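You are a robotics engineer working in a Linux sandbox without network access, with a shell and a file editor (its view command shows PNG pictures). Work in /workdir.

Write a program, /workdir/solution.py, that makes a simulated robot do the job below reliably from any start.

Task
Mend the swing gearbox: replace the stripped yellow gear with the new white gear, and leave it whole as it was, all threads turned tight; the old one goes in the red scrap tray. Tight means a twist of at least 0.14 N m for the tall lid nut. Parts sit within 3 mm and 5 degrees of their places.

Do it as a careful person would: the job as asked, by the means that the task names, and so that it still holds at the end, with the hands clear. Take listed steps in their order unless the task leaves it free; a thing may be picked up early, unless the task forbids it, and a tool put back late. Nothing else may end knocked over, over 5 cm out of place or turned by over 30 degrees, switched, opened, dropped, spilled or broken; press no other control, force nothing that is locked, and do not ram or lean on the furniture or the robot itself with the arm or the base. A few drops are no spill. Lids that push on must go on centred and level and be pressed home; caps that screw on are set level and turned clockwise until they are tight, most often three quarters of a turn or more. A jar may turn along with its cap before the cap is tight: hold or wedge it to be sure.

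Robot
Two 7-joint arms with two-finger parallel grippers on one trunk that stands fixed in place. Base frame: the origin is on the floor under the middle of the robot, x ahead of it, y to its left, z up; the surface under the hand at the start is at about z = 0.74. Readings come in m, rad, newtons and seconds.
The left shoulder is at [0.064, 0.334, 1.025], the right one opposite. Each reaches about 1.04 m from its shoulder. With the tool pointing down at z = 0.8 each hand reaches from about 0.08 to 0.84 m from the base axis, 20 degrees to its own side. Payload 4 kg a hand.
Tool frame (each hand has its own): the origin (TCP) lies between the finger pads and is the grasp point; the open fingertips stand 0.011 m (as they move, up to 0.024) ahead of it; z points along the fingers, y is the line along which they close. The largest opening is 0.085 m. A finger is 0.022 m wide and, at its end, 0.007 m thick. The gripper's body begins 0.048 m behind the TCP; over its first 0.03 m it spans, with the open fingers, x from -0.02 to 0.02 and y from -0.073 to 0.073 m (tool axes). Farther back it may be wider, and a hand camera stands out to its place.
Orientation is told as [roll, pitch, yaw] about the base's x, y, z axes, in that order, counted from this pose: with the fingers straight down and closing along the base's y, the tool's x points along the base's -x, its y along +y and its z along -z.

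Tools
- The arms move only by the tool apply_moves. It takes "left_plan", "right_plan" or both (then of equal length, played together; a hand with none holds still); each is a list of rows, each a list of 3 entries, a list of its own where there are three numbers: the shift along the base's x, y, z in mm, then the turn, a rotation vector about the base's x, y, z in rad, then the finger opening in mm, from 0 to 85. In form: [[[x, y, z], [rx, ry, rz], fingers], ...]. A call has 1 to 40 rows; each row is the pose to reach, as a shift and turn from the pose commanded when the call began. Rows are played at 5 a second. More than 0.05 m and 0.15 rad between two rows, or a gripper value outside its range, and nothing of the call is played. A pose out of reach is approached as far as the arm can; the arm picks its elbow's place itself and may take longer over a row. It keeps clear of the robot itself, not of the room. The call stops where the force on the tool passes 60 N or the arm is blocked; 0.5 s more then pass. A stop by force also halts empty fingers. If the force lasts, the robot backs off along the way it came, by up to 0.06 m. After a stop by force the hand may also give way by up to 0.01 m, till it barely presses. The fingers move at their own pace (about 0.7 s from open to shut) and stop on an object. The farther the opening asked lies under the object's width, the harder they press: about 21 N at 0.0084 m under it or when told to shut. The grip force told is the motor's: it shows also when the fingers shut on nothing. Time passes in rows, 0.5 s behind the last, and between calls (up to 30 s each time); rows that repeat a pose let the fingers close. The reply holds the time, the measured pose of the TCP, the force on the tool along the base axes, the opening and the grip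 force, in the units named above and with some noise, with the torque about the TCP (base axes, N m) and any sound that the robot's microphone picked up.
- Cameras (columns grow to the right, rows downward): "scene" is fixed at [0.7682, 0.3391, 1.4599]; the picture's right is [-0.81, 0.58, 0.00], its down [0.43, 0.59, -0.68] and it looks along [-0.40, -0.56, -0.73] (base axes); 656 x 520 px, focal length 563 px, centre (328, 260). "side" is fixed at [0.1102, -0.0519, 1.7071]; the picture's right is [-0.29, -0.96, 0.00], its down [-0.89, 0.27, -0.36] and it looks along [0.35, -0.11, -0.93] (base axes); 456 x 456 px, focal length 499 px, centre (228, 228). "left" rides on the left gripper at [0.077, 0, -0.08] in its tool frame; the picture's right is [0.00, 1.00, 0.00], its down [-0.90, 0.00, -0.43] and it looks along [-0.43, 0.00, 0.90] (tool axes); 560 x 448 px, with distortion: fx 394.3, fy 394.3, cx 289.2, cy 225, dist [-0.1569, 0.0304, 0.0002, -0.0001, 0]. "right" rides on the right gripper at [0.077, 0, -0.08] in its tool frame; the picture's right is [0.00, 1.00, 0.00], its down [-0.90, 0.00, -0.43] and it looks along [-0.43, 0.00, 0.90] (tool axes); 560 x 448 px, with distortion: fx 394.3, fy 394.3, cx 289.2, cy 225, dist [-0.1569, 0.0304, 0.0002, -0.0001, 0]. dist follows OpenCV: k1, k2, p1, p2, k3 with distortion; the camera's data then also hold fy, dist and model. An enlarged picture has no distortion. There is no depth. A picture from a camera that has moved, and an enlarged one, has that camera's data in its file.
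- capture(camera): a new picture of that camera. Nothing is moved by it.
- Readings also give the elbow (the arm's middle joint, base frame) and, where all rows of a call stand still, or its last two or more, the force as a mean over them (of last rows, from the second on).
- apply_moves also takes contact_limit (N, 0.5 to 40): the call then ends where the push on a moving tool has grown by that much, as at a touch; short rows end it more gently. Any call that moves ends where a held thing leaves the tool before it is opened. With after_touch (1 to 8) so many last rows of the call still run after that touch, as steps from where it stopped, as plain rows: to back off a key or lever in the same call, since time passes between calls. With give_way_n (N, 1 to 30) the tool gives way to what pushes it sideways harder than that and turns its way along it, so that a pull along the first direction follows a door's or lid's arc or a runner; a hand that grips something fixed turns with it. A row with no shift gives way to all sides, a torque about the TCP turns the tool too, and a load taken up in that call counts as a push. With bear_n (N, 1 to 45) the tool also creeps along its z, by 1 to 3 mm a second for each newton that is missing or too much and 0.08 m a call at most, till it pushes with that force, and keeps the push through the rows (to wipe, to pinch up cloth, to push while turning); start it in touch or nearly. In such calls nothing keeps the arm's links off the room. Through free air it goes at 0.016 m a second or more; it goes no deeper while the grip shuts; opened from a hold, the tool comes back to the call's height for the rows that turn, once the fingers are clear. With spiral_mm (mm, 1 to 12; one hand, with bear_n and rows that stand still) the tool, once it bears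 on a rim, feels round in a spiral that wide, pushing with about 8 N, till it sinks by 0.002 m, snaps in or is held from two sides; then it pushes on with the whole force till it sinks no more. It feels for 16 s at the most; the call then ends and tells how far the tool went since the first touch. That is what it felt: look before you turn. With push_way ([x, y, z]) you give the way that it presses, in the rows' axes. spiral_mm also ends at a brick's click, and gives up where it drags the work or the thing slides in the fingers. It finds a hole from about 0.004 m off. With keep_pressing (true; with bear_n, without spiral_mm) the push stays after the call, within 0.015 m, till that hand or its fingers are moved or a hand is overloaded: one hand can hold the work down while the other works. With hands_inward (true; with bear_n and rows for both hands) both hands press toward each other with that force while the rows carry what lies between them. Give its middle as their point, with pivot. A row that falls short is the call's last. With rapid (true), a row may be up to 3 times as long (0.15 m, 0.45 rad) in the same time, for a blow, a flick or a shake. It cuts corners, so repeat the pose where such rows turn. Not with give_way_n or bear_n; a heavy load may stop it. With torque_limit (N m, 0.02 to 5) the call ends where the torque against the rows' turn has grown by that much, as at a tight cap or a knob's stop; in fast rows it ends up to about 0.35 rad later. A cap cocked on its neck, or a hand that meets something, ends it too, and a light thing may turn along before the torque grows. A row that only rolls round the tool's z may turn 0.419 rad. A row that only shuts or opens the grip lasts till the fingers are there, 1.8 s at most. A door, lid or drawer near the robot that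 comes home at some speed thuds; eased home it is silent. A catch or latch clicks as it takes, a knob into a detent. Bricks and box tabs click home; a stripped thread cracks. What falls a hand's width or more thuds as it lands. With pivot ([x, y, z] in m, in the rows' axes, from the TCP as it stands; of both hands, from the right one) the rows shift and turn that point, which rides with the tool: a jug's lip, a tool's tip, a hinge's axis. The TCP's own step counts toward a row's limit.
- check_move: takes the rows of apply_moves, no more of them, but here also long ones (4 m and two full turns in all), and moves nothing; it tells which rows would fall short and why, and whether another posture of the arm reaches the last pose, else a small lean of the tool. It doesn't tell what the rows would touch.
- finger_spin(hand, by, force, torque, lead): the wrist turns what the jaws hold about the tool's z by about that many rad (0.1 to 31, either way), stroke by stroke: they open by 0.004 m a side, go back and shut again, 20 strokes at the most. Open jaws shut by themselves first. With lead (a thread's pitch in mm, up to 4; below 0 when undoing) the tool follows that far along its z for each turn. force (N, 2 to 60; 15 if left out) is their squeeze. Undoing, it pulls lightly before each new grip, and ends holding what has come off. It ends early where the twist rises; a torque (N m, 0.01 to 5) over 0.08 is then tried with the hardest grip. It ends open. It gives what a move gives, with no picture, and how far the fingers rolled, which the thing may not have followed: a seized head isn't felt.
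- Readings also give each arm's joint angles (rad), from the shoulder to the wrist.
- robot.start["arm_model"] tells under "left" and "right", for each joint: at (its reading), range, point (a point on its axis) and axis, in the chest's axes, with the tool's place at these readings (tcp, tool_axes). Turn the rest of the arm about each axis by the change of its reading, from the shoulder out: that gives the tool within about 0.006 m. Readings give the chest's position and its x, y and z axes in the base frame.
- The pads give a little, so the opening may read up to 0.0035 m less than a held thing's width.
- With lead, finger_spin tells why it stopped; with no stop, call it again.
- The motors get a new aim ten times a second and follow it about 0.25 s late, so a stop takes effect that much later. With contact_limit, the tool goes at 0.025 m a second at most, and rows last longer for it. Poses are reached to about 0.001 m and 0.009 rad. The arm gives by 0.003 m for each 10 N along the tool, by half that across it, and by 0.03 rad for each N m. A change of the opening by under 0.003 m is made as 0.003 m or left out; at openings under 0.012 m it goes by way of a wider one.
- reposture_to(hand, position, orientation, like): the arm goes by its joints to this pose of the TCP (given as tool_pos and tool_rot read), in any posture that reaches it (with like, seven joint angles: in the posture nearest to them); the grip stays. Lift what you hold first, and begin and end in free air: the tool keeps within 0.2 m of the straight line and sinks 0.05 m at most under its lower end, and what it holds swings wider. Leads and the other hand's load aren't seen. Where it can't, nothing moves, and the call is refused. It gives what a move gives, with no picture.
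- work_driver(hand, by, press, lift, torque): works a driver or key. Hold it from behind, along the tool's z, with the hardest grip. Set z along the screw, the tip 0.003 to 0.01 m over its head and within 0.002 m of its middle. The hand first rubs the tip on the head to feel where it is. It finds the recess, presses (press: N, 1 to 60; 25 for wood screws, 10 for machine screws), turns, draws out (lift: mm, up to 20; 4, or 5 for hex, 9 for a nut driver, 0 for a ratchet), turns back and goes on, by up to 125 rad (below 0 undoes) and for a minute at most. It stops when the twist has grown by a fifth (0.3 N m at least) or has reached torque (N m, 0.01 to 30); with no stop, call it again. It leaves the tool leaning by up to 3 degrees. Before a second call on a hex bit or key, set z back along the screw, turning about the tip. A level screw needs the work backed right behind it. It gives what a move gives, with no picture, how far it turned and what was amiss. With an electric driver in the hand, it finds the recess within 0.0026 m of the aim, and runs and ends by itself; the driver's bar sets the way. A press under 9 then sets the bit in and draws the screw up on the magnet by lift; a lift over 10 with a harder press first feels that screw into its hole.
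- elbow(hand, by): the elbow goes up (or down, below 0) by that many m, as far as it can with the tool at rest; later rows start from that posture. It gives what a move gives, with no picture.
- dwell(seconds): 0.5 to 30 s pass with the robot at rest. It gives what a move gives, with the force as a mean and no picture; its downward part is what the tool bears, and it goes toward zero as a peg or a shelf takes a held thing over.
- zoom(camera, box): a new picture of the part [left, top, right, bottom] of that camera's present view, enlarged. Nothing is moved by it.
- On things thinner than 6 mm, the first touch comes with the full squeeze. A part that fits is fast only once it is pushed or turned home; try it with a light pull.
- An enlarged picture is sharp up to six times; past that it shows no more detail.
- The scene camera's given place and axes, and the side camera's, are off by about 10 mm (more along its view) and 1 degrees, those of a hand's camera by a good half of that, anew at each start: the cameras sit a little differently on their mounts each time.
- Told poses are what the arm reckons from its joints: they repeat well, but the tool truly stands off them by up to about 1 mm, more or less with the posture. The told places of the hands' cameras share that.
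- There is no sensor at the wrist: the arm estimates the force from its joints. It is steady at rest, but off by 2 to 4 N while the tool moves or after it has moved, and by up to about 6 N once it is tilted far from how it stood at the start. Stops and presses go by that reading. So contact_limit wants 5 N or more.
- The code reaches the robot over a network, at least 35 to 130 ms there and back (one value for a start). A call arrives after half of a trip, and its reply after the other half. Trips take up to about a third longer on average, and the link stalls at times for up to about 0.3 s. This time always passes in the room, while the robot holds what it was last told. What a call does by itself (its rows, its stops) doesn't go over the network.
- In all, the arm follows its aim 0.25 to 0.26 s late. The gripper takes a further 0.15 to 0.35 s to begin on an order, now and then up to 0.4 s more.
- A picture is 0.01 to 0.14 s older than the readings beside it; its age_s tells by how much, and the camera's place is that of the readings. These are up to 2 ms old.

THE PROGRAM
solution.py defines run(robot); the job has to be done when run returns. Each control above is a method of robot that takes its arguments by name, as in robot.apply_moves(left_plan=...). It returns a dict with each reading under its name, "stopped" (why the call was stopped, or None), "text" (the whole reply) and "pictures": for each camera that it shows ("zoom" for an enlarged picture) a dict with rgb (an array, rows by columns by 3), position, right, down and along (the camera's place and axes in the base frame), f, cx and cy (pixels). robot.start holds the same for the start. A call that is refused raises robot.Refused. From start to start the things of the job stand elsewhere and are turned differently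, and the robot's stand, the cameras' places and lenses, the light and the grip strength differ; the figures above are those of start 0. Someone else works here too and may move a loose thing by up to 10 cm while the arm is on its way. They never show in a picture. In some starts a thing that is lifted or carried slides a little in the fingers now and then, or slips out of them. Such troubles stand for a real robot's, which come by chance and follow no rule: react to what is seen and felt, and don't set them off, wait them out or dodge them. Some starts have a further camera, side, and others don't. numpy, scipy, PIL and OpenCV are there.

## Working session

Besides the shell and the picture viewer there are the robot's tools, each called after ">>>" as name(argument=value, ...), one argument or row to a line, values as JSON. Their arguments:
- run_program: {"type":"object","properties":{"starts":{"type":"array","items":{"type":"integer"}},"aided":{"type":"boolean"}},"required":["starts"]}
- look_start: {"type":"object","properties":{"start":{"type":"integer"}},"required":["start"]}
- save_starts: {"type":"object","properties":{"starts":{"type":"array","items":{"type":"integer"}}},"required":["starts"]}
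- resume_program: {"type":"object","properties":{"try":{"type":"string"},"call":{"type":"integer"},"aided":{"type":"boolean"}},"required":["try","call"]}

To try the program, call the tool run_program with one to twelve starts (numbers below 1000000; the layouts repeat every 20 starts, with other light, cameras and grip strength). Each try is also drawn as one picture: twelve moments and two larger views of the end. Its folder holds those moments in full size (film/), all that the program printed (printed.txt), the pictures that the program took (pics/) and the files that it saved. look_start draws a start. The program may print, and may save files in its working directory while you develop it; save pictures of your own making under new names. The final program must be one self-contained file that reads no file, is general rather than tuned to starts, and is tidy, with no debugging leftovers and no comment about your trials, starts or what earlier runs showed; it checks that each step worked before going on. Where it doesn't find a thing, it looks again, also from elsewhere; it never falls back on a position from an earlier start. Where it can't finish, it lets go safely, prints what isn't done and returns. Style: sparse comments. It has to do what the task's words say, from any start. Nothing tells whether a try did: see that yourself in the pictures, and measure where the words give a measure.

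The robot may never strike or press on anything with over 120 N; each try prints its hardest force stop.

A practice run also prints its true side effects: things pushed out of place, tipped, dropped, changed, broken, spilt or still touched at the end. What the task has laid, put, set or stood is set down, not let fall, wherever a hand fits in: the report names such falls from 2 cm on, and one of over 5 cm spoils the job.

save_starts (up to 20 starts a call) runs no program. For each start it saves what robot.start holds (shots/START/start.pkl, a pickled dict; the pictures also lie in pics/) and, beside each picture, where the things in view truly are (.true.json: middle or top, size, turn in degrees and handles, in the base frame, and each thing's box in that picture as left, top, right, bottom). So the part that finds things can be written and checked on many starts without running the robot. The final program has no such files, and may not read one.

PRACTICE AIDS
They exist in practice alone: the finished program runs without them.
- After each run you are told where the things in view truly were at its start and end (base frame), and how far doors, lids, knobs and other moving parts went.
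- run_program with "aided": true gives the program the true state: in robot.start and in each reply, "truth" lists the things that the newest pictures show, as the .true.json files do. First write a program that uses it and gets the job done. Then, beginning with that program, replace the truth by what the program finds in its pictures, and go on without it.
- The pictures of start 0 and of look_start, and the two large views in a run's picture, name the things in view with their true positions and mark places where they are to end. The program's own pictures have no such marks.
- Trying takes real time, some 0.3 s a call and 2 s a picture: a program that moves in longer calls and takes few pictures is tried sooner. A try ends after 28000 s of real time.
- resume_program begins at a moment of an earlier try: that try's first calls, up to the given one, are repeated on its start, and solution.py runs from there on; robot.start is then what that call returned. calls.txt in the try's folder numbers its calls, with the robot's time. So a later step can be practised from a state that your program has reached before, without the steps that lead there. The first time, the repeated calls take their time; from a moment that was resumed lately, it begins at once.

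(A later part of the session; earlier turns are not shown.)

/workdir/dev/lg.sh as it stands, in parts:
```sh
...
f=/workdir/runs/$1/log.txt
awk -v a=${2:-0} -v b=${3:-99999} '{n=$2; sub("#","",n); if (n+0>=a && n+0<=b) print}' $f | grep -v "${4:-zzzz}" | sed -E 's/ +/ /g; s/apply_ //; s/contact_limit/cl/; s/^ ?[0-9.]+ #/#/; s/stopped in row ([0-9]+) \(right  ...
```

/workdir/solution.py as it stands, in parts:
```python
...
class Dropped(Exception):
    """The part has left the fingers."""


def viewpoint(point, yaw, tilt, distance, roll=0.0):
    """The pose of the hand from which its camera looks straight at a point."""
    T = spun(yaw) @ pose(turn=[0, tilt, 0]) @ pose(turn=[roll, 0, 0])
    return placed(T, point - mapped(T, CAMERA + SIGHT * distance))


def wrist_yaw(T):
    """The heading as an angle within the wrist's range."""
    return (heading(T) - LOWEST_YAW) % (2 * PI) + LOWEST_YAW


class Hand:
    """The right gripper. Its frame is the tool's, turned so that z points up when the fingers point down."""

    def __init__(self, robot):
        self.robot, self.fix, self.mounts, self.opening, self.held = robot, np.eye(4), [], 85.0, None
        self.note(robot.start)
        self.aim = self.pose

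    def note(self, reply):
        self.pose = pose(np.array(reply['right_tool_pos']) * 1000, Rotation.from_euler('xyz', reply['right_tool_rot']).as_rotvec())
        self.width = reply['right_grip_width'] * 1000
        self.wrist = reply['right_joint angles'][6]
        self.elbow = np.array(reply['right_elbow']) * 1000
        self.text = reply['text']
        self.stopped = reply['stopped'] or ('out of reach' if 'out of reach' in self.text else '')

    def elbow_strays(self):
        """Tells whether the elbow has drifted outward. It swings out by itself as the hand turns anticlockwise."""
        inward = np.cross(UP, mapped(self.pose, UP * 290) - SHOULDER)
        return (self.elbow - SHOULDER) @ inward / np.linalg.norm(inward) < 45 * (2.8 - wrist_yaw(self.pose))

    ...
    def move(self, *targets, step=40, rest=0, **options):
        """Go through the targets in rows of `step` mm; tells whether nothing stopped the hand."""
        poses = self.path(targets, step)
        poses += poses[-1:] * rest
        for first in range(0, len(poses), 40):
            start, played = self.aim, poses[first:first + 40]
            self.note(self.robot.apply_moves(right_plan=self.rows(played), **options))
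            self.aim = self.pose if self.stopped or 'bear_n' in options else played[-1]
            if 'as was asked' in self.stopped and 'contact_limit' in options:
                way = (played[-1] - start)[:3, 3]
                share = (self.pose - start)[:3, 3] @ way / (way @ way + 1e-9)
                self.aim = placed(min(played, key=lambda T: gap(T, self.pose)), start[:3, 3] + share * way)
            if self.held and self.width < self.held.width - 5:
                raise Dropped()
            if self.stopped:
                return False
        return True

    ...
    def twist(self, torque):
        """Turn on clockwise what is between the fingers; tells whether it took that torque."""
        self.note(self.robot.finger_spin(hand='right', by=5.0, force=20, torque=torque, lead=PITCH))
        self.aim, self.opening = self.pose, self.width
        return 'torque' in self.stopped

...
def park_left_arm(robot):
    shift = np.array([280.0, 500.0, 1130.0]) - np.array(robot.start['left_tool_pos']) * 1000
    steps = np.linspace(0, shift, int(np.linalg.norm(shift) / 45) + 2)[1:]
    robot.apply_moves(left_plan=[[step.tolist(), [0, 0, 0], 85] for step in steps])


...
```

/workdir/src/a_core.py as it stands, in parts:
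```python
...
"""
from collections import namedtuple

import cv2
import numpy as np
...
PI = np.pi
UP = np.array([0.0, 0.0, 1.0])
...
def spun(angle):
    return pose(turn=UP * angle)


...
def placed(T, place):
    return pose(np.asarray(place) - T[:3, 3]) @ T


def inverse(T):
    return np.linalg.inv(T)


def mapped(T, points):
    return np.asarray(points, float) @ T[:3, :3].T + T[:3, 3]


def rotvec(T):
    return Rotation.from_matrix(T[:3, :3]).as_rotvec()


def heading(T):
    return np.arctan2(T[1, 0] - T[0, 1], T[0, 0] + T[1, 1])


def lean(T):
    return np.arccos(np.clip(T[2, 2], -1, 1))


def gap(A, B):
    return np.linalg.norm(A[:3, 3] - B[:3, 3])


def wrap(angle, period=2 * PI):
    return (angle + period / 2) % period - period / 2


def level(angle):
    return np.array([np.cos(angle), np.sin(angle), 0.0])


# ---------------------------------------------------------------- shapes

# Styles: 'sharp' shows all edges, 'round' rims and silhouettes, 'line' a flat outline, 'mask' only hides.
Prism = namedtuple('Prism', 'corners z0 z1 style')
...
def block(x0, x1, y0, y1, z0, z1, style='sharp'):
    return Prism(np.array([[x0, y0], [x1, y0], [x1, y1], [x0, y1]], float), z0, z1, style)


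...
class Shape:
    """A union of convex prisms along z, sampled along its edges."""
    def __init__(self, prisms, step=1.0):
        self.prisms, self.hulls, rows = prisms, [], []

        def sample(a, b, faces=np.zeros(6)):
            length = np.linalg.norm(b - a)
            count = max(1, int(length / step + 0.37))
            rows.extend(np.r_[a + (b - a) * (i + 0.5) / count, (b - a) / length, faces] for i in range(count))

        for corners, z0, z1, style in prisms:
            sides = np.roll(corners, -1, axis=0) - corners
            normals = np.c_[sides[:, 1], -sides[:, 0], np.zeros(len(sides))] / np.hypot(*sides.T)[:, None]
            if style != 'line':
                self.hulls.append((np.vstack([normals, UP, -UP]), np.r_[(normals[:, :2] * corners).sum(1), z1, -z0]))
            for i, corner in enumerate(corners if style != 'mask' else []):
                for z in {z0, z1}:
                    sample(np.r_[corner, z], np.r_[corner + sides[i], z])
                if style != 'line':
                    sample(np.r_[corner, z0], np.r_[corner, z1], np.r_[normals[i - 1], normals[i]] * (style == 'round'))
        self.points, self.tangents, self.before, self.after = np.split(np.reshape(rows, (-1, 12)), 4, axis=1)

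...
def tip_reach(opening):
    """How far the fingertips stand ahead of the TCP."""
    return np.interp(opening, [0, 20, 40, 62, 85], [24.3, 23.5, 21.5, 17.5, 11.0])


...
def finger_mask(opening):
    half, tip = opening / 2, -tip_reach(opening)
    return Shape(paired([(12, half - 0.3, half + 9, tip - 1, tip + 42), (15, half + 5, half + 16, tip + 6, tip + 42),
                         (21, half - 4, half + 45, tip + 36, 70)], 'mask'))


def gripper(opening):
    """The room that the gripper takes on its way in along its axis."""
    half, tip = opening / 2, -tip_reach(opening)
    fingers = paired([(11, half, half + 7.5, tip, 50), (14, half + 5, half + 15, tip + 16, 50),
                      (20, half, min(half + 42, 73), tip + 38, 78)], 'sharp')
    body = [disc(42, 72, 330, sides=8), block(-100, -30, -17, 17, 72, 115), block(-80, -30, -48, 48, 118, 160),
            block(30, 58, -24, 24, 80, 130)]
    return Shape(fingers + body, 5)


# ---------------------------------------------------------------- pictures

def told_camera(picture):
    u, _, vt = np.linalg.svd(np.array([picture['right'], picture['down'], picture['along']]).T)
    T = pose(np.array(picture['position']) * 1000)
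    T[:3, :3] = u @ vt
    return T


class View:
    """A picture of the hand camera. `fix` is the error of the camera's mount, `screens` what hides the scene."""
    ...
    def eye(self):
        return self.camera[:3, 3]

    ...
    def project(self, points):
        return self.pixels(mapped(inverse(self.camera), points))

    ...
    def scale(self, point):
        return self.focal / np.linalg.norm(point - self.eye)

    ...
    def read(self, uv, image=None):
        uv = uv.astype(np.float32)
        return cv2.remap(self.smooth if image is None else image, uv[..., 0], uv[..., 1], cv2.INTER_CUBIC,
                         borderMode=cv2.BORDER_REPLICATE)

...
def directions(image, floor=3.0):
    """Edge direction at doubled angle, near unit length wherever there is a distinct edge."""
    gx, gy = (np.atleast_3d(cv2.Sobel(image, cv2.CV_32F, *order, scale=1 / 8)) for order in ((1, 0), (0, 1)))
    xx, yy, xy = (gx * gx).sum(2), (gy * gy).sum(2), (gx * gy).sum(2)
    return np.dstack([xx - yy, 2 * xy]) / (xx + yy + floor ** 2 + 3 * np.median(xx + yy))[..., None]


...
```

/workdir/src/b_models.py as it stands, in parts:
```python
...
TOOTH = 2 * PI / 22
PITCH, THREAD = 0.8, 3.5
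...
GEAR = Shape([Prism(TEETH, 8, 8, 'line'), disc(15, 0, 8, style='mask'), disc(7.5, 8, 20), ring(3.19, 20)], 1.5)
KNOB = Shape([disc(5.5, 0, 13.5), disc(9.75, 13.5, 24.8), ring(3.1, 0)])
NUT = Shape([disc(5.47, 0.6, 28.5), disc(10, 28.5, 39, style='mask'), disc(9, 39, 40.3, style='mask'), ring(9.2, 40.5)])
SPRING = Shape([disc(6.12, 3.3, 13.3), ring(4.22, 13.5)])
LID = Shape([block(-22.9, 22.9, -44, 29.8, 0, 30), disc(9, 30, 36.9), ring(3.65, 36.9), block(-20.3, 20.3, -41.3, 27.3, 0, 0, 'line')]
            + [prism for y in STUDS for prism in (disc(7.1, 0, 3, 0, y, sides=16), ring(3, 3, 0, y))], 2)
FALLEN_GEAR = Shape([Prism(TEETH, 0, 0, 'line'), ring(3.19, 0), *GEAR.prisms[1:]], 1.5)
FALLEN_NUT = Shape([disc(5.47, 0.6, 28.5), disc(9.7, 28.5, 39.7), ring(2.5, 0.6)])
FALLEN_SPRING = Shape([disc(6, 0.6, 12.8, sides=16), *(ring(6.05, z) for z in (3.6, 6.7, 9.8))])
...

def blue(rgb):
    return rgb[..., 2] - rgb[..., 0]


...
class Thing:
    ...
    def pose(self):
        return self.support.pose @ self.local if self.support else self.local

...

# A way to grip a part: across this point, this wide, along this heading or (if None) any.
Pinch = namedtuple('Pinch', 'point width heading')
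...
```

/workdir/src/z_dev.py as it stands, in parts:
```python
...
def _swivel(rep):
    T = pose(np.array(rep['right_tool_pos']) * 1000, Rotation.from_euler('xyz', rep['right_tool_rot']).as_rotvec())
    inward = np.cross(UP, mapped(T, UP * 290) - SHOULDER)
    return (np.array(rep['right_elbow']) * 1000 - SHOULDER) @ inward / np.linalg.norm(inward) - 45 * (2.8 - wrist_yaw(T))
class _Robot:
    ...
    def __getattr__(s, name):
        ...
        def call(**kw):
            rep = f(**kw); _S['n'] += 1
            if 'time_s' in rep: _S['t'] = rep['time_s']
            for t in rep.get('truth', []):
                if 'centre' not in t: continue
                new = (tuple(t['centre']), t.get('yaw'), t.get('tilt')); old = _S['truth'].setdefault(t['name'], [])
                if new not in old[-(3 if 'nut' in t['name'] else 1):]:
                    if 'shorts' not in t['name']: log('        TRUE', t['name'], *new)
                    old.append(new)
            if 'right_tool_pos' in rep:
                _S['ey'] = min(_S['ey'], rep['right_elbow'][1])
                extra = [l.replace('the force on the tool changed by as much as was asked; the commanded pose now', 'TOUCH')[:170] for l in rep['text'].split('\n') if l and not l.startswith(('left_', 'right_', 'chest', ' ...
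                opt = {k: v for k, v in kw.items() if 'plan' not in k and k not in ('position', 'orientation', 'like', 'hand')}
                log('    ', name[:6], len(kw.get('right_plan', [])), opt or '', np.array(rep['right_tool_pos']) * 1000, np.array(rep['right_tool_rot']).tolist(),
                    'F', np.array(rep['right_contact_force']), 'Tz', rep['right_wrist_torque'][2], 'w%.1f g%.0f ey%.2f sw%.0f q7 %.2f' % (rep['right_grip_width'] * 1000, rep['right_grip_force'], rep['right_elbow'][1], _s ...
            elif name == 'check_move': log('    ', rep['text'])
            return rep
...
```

```bash
cd /workdir; cp -r src /tmp/src_old; python3 - <<'E'
import re
p='src/a_core.py'; s=open(p).read()
s=s.replace('''from collections import namedtuple

import cv2''','''import heapq
from collections import namedtuple
from functools import lru_cache
from itertools import product

import cv2''')
s=s.replace('''def wrap(angle''','''def swing(A, B):
    return np.linalg.norm(rotvec(inverse(A) @ B))


def wrap(angle''')
s=s.replace('''def level(angle):
    return np.array([np.cos(angle), np.sin(angle), 0.0])
''','''def level(angle):
    return np.array([np.cos(angle), np.sin(angle), 0.0])


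def unit(vector):
    return vector / np.linalg.norm(vector)
''')
s=s.replace('''        self.prisms, self.hulls, rows = prisms, [], []
''','''        self.prisms, self.hulls, rows = prisms, [], []
        self.corners = np.array([(*corner, z) for p in prisms for corner in p.corners for z in (p.z0, p.z1)])
''')
s=s.replace('''def gripper(opening):
    """The room that the gripper takes on its way in along its axis."""
    half, tip = opening / 2, -tip_reach(opening)
''','''@lru_cache(None)
def gripper(opening):
    """The room that the gripper takes on its way in along its axis, and as it closes."""
    half, tip = opening / 2, -tip_reach(opening - 10)
''')
open(p,'w').write(s)

p='src/b_models.py'; s=open(p).read()
i=s.index('# A way to grip a part')
s=s[:i]+'''# Where a part can be gripped: across this point, this wide, along any of these directions.
Pinch = namedtuple('Pinch', 'point width ways')
ALL_ROUND = [level(k * PI / 12) for k in range(24)]
ACROSS, ALONG, ENDWISE = ALL_ROUND[::12], ALL_ROUND[6::12], [UP, -UP]

# Where a part goes: on what, how, over a post of which height, and with which heading of the hand.
Place = namedtuple('Place', 'support local post yaw')


class Part(Thing):
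    """A part that gets handled.

    It is carried by its first pinch, with the TCP at `hold`. `rests` are the tilts, with the heights of its
    middle, at which it may come to lie, `steady` is the tilt from which it settles back, and `period` the
    turn after which it looks the same (None if it is round).
    """

    def __init__(self, name, shapes, tint, size, hold, play, pinches, rests, steady, period=None):
        super().__init__(name, shapes[0])
        self.shapes, self.tint, self.size, self.period = shapes, tint, size, period
        self.hold, self.pinches, self.width = np.array(hold, float), pinches, pinches[0].width
        self.opening = self.width + play
        self.corners = np.vstack([shape.corners for shape in shapes])
        self.height = self.corners[:, 2].max()
        self.rests, self.steady = [(0.0, self.height / 2), *rests], steady
        self.spin_slack = 0.05 if period else 1e-4
        self.seat = self.parking = self.place = None
        self.misses = []

    def outline(self, T):
        return self.shapes[-1] if lean(T) > 1 else self.shapes[0]

    def spins(self, step):
        return np.arange(0, self.period - 0.01, step) if self.period else [0.0]

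    @property
    def middle(self):
        return mapped(self.pose, UP * self.height / 2)


def knob():
    pinches = [Pinch((0, 0, 19), 19.7, ALL_ROUND), Pinch((0, 0, 12.4), 24.8, ENDWISE)]
    return Part('knob', [KNOB], blue, 16, (0, 0, 35), 14, pinches, [(PI / 2, 9.7), (PI, 12.4)], 0.16)


def nut():
    pinches = [Pinch((0, 0, 34), 19.8, ALL_ROUND), Pinch((0, 0, 20), 11, ALL_ROUND), Pinch((0, 0, 20), 40, ENDWISE)]
    return Part('lid nut', [NUT, FALLEN_NUT], yellow, 16, (0, 0, 54), 11, pinches, [(1.42, 8.3), (PI, 20)], 0.1)


def lid():
    pinches = [Pinch((0, -7, 17), 45.9, ACROSS), Pinch((0, -7, 18), 73.8, ALONG)]
    return Part('lid', [LID], white, 40, (0, -7, 34), 12, pinches, [(PI, 18.4), (PI / 2, 23), (0.75, 35)], 0.3, 2 * PI)


def spring():
    pinches = [Pinch((0, 0, 6.7), 14, ALL_ROUND), Pinch((0, 0, 6.7), 13.5, ENDWISE)]
    return Part('spring', [SPRING, FALLEN_SPRING], blue, 9, (0, 0, 25), 11, pinches, [(PI / 2, 7)], 0.4)


def gear(name, tint):
    pinches = [Pinch((0, 0, 14), 14.8, ALL_ROUND), Pinch((0, 0, 4), 33.5, ALL_ROUND)]
    return Part(name, [GEAR, FALLEN_GEAR], tint, 16, (0, 0, 33), 5, pinches, [(0.62, 17), (2.2, 11), (PI, 10)], 0.5, TOOTH)

'''
s=s.replace('''

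def blue(rgb):''','''
# The table, and room that the hand keeps out of (wall, window sill, leaflet, what lies far to the left).
ROOM = Shape([block(*sides, 'mask') for sides in (
    (-900, 900, -900, 900, -100, 0), (-900, 900, -900, -340, 0, 900), (-900, 105, -900, -295, 260, 310),
    (200, 900, -900, 900, 0, 60), (230, 900, -900, 900, 0, 130), (265, 900, -900, 900, 0, 300), (-900, 900, 400, 900, 0, 60))])


def blue(rgb):''',1)
open(p,'w').write(s)
E
cat > src/d_hand.py <<'E'

# ---------------------------------------------------------------- the arm

CAMERA, SIGHT = np.array([-77.0, 0.0, 80.0]), np.array([0.43, 0.0, -0.903])
SHOULDER = np.array([64.0, -334.0, 1025.0])
UPPER_ARM, FOREARM, WRIST = 421.0, 314.0, 310.0
LOWEST_YAW = 0.45
INWARD_POSTURE = [1.2, 0.25, 0.8, 1.7, 0.15, 1.45, -2.0]


class Dropped(Exception):
    """The part has left the fingers."""


def viewpoint(point, yaw, tilt, distance, roll=0.0):
    """The pose of the hand from which its camera looks straight at a point."""
    T = spun(yaw) @ pose(turn=[0, tilt, 0]) @ pose(turn=[roll, 0, 0])
    return placed(T, point - mapped(T, CAMERA + SIGHT * distance))


def wrist_yaw(T):
    """The heading as an angle within the wrist's range."""
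    return (heading(T) - LOWEST_YAW) % (2 * PI) + LOWEST_YAW


def strain(T):
    """How near a pose brings the elbow or the wrist to a limit; beyond 1 it is out of reach."""
    arm = mapped(T, UP * WRIST) - SHOULDER
    span, way = np.linalg.norm(arm), unit(arm)
    bend = np.arccos(np.clip((span ** 2 + FOREARM ** 2 - UPPER_ARM ** 2) / (2 * span * FOREARM), -1, 1))
    forearm = way * np.cos(bend) + unit(way * way[2] - UP) * np.sin(bend)
    return max(abs(span - 485) / 235, np.arccos(np.clip(-forearm @ T[:3, 2], -1, 1)) / 2.0, abs(wrist_yaw(T) - 3.6) / 2.85)


class Hand:
    """The right gripper. Its frame is the tool's, turned so that z points up when the fingers point down."""

    def __init__(self, robot):
        self.robot, self.fix, self.mounts, self.sounds = robot, np.eye(4), [], set()
        self.opening, self.held, self.grasp = 85.0, None, None
        self.note(robot.start)
        self.aim = self.pose

    def note(self, reply):
        turn = Rotation.from_euler('xyz', reply['right_tool_rot']).as_rotvec()
        self.pose = pose(np.array(reply['right_tool_pos']) * 1000, turn)
        self.width = reply['right_grip_width'] * 1000
        self.wrist = reply['right_joint angles'][6]
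        self.elbow = np.array(reply['right_elbow']) * 1000
        self.stopped = reply['stopped'] or ('out of reach' if 'out of reach' in reply['text'] else '')
        self.sounds |= {sound for sound in ('snap', 'crack') if sound in reply['text']}

    def elbow_strays(self):
        """Tells whether the elbow has drifted outward. It swings out by itself as the hand turns anticlockwise."""
        inward = unit(np.cross(UP, mapped(self.pose, UP * WRIST) - SHOULDER))
        return (self.elbow - SHOULDER) @ inward < 45 * (1.3 - wrist_yaw(self.pose))

    def overhang(self, T):
        """How far the gripper and what it holds reach below the TCP."""
        points = gripper(round(self.opening)).corners
        if self.held:
            points = np.vstack([points, mapped(self.held.local, self.held.corners)])
        return -(points @ T[2, :3]).min()

    def path(self, targets, step):
        poses, A, middle = [], self.aim, self.wrist + 3.3
        yaw = middle + wrap(heading(A) - middle)
        for B in targets:
            a = np.r_[A[:3, 3], yaw, rotvec(spun(-yaw) @ A)]
            yaw = yaw + wrap(heading(B) - yaw) if abs(wrap(heading(B) - yaw)) < 0.1 else wrist_yaw(B)
            b = np.r_[B[:3, 3], yaw, rotvec(spun(-yaw) @ B)]
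            count = int(max(gap(A, B) / step, (abs(b[3] - a[3]) + np.linalg.norm((b - a)[4:])) / 0.148)) + 1
            poses += [pose(x[:3], UP * x[3]) @ pose(turn=x[4:]) for x in np.linspace(a, b, count + 1)[1:]]
            A = B
        return poses

    def rows(self, poses):
        rows, turn = [], np.zeros(3)
        for T in poses:
            short = rotvec(T @ inverse(self.aim))
            long = short * (1 - 2 * PI / (np.linalg.norm(short) + 1e-12))
            turn = min(short, long, key=lambda way: np.linalg.norm(way - turn))
            rows.append([(T - self.aim)[:3, 3].tolist(), turn.tolist(), float(self.opening)])
        return rows

    def reaches(self, *targets):
        rows = self.rows(self.path(targets, 45))
        rows = rows[::-1][::len(rows) // 40 + 1][::-1]
        return 'every row is in reach' in self.robot.check_move(right_plan=rows)['text']

    def move(self, *targets, step=40, rest=0, **options):
        """Go through the targets in rows of `step` mm; tells whether nothing stopped the hand."""
        poses = self.path(targets, step)
        poses += poses[-1:] * rest
        for first in range(0, len(poses), 40):
            start, played = self.aim, poses[first:first + 40]
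            self.note(self.robot.apply_moves(right_plan=self.rows(played), **options))
            self.aim = self.pose if self.stopped or 'bear_n' in options else played[-1]
            if 'as was asked' in self.stopped and 'contact_limit' in options:
                way = (played[-1] - start)[:3, 3]
                share = (self.pose - start)[:3, 3] @ way / (way @ way + 1e-9)
                self.aim = placed(min(played, key=lambda T: gap(T, self.pose)), start[:3, 3] + share * way)
            if self.held and (self.width < self.grasp.width - 5 or 'left the tool' in self.stopped):
                raise Dropped()
            if self.stopped:
                return False
        return True

    def fingers(self, opening):
        self.opening = opening
        self.move(self.aim, rest=1)

    def press(self, force, **options):
        self.move(self.aim, rest=2, bear_n=force, **options)

    def twist(self, angle, torque):
        """Turn on clockwise what is between the fingers; tells whether it took that torque."""
        self.note(self.robot.finger_spin(hand='right', by=angle, force=20, torque=torque, lead=PITCH))
        self.aim, self.opening = self.pose, self.width
        return 'torque' in self.stopped

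    def reposture(self, T):
        orientation = Rotation.from_matrix(T[:3, :3]).as_euler('xyz').tolist()
        self.note(self.robot.reposture_to(hand='right', position=(T[:3, 3] / 1000).tolist(), orientation=orientation,
                                          like=INWARD_POSTURE))
        self.aim = self.pose

    def view(self, reply):
        picture = next(iter(reply['pictures'].values()))
        if 'zoom' not in reply['pictures']:
            told = told_camera(picture)
            self.mounts.append(inverse(self.pose) @ told)
            self.pose = told @ inverse(np.mean(self.mounts, axis=0))
        return View(picture, self.fix, [(finger_mask(self.width), self.pose)])

    def look(self):
        wide = self.view(self.robot.capture(camera='right'))
        lag = inverse(self.aim) @ self.pose
        self.aim = self.aim @ pose(0.5 * lag[:3, 3], 0.3 * rotvec(lag))
        return wide

    def zoom(self, wide, points, margin):
        """An enlarged picture of these points, which the picture just taken shows."""
        uv, size = wide.project(np.array(points)), np.array(wide.rgb.shape[1::-1])
        half = size * np.clip(((np.ptp(uv, axis=0) / 2 + margin * wide.scale(points[0])) / size).max(), 0.1, 0.45)
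        centre = np.clip((uv.min(0) + uv.max(0)) / 2, half, size - half)
        return self.view(self.robot.zoom(camera='right', box=np.r_[centre - half, centre + half].astype(int).tolist()))

    def inspect(self, points, margin):
        wide = self.look()
        return [wide, self.zoom(wide, points, margin)]


def park_left_arm(robot):
    shift = np.array([280.0, 500.0, 1130.0]) - np.array(robot.start['left_tool_pos']) * 1000
    steps = np.linspace(0, shift, int(np.linalg.norm(shift) / 45) + 2)[1:]
    robot.apply_moves(left_plan=[[step.tolist(), [0, 0, 0], 85] for step in steps])


# ---------------------------------------------------------------- grasps

# The hand's pose in the part's frame, the width between the pads, their opening, and whether it is the carrying grasp.
Grasp = namedtuple('Grasp', 'local width opening proper')
PITCHES = np.arange(-0.75, 1.11, 0.05)
VERTICALS = np.c_[-np.sin(PITCHES), 0 * PITCHES, np.cos(PITCHES)]


def stance(part, grasp):
    """How to set down a part so held that it ends most nearly upright: a cost, the hand's pitch and its height."""
    held = inverse(grasp.local)
    lows = (mapped(held, part.corners) @ VERTICALS.T).min(0)
    grounded = (gripper(round(grasp.opening)).corners @ VERTICALS.T).min(0) < lows + 0.5
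    tilts = np.arccos(np.clip(VERTICALS @ held[:3, 2], -1, 1))
    costs = np.min([rest + np.abs(tilts - rest) + 4 * (np.abs(tilts - rest) > part.steady) for rest, _ in part.rests], axis=0)
    costs += 20 * grounded + 0.1 * np.abs(PITCHES)
    choice = costs.argmin()
    return costs[choice], PITCHES[choice], -lows[choice]


def proper_grasps(part, opening):
    return [Grasp(pose(part.hold) @ spun(np.arctan2(-way[0], way[1])), part.width, opening, True)
            for way in part.pinches[0].ways]


def side_grasps(part):
    """Grasps of a loose part at any pitch, with the pads more or less far over it, and their costs."""
    T = part.pose
    floor = mapped(T, part.corners)[:, 2].min()
    for rank, pinch in enumerate(part.pinches):
        for across in pinch.ways @ T[:3, :3].T:
            if abs(across[2]) > 0.55:
                continue
            frame = pose(mapped(T, pinch.point))
            ahead = unit(np.cross(across, UP))
            frame[:3, :3] = np.c_[ahead, across, np.cross(ahead, across)]
            for pitch, aside, depth in product(PITCHES[::3], (0, -5, 5), (10, 7, 5, 3.5)):
                hand = frame @ pose(turn=(0, pitch, 0)) @ pose((aside, 0, tip_reach(pinch.width) - depth))
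                grasp = Grasp(inverse(T) @ hand, pinch.width, min(pinch.width + 14, 85), False)
                if strain(hand) < 1 and mapped(hand, gripper(round(grasp.opening)).corners)[:, 2].min() > floor + 0.5:
                    cost = 2 * stance(part, grasp)[0] + 0.5 * rank + 2 * abs(across[2]) + 0.03 * abs(aside) + 5 / depth
                    yield cost, grasp
                    yield cost + 1, grasp._replace(opening=pinch.width + 6)

E
```

```text
(no output)
```

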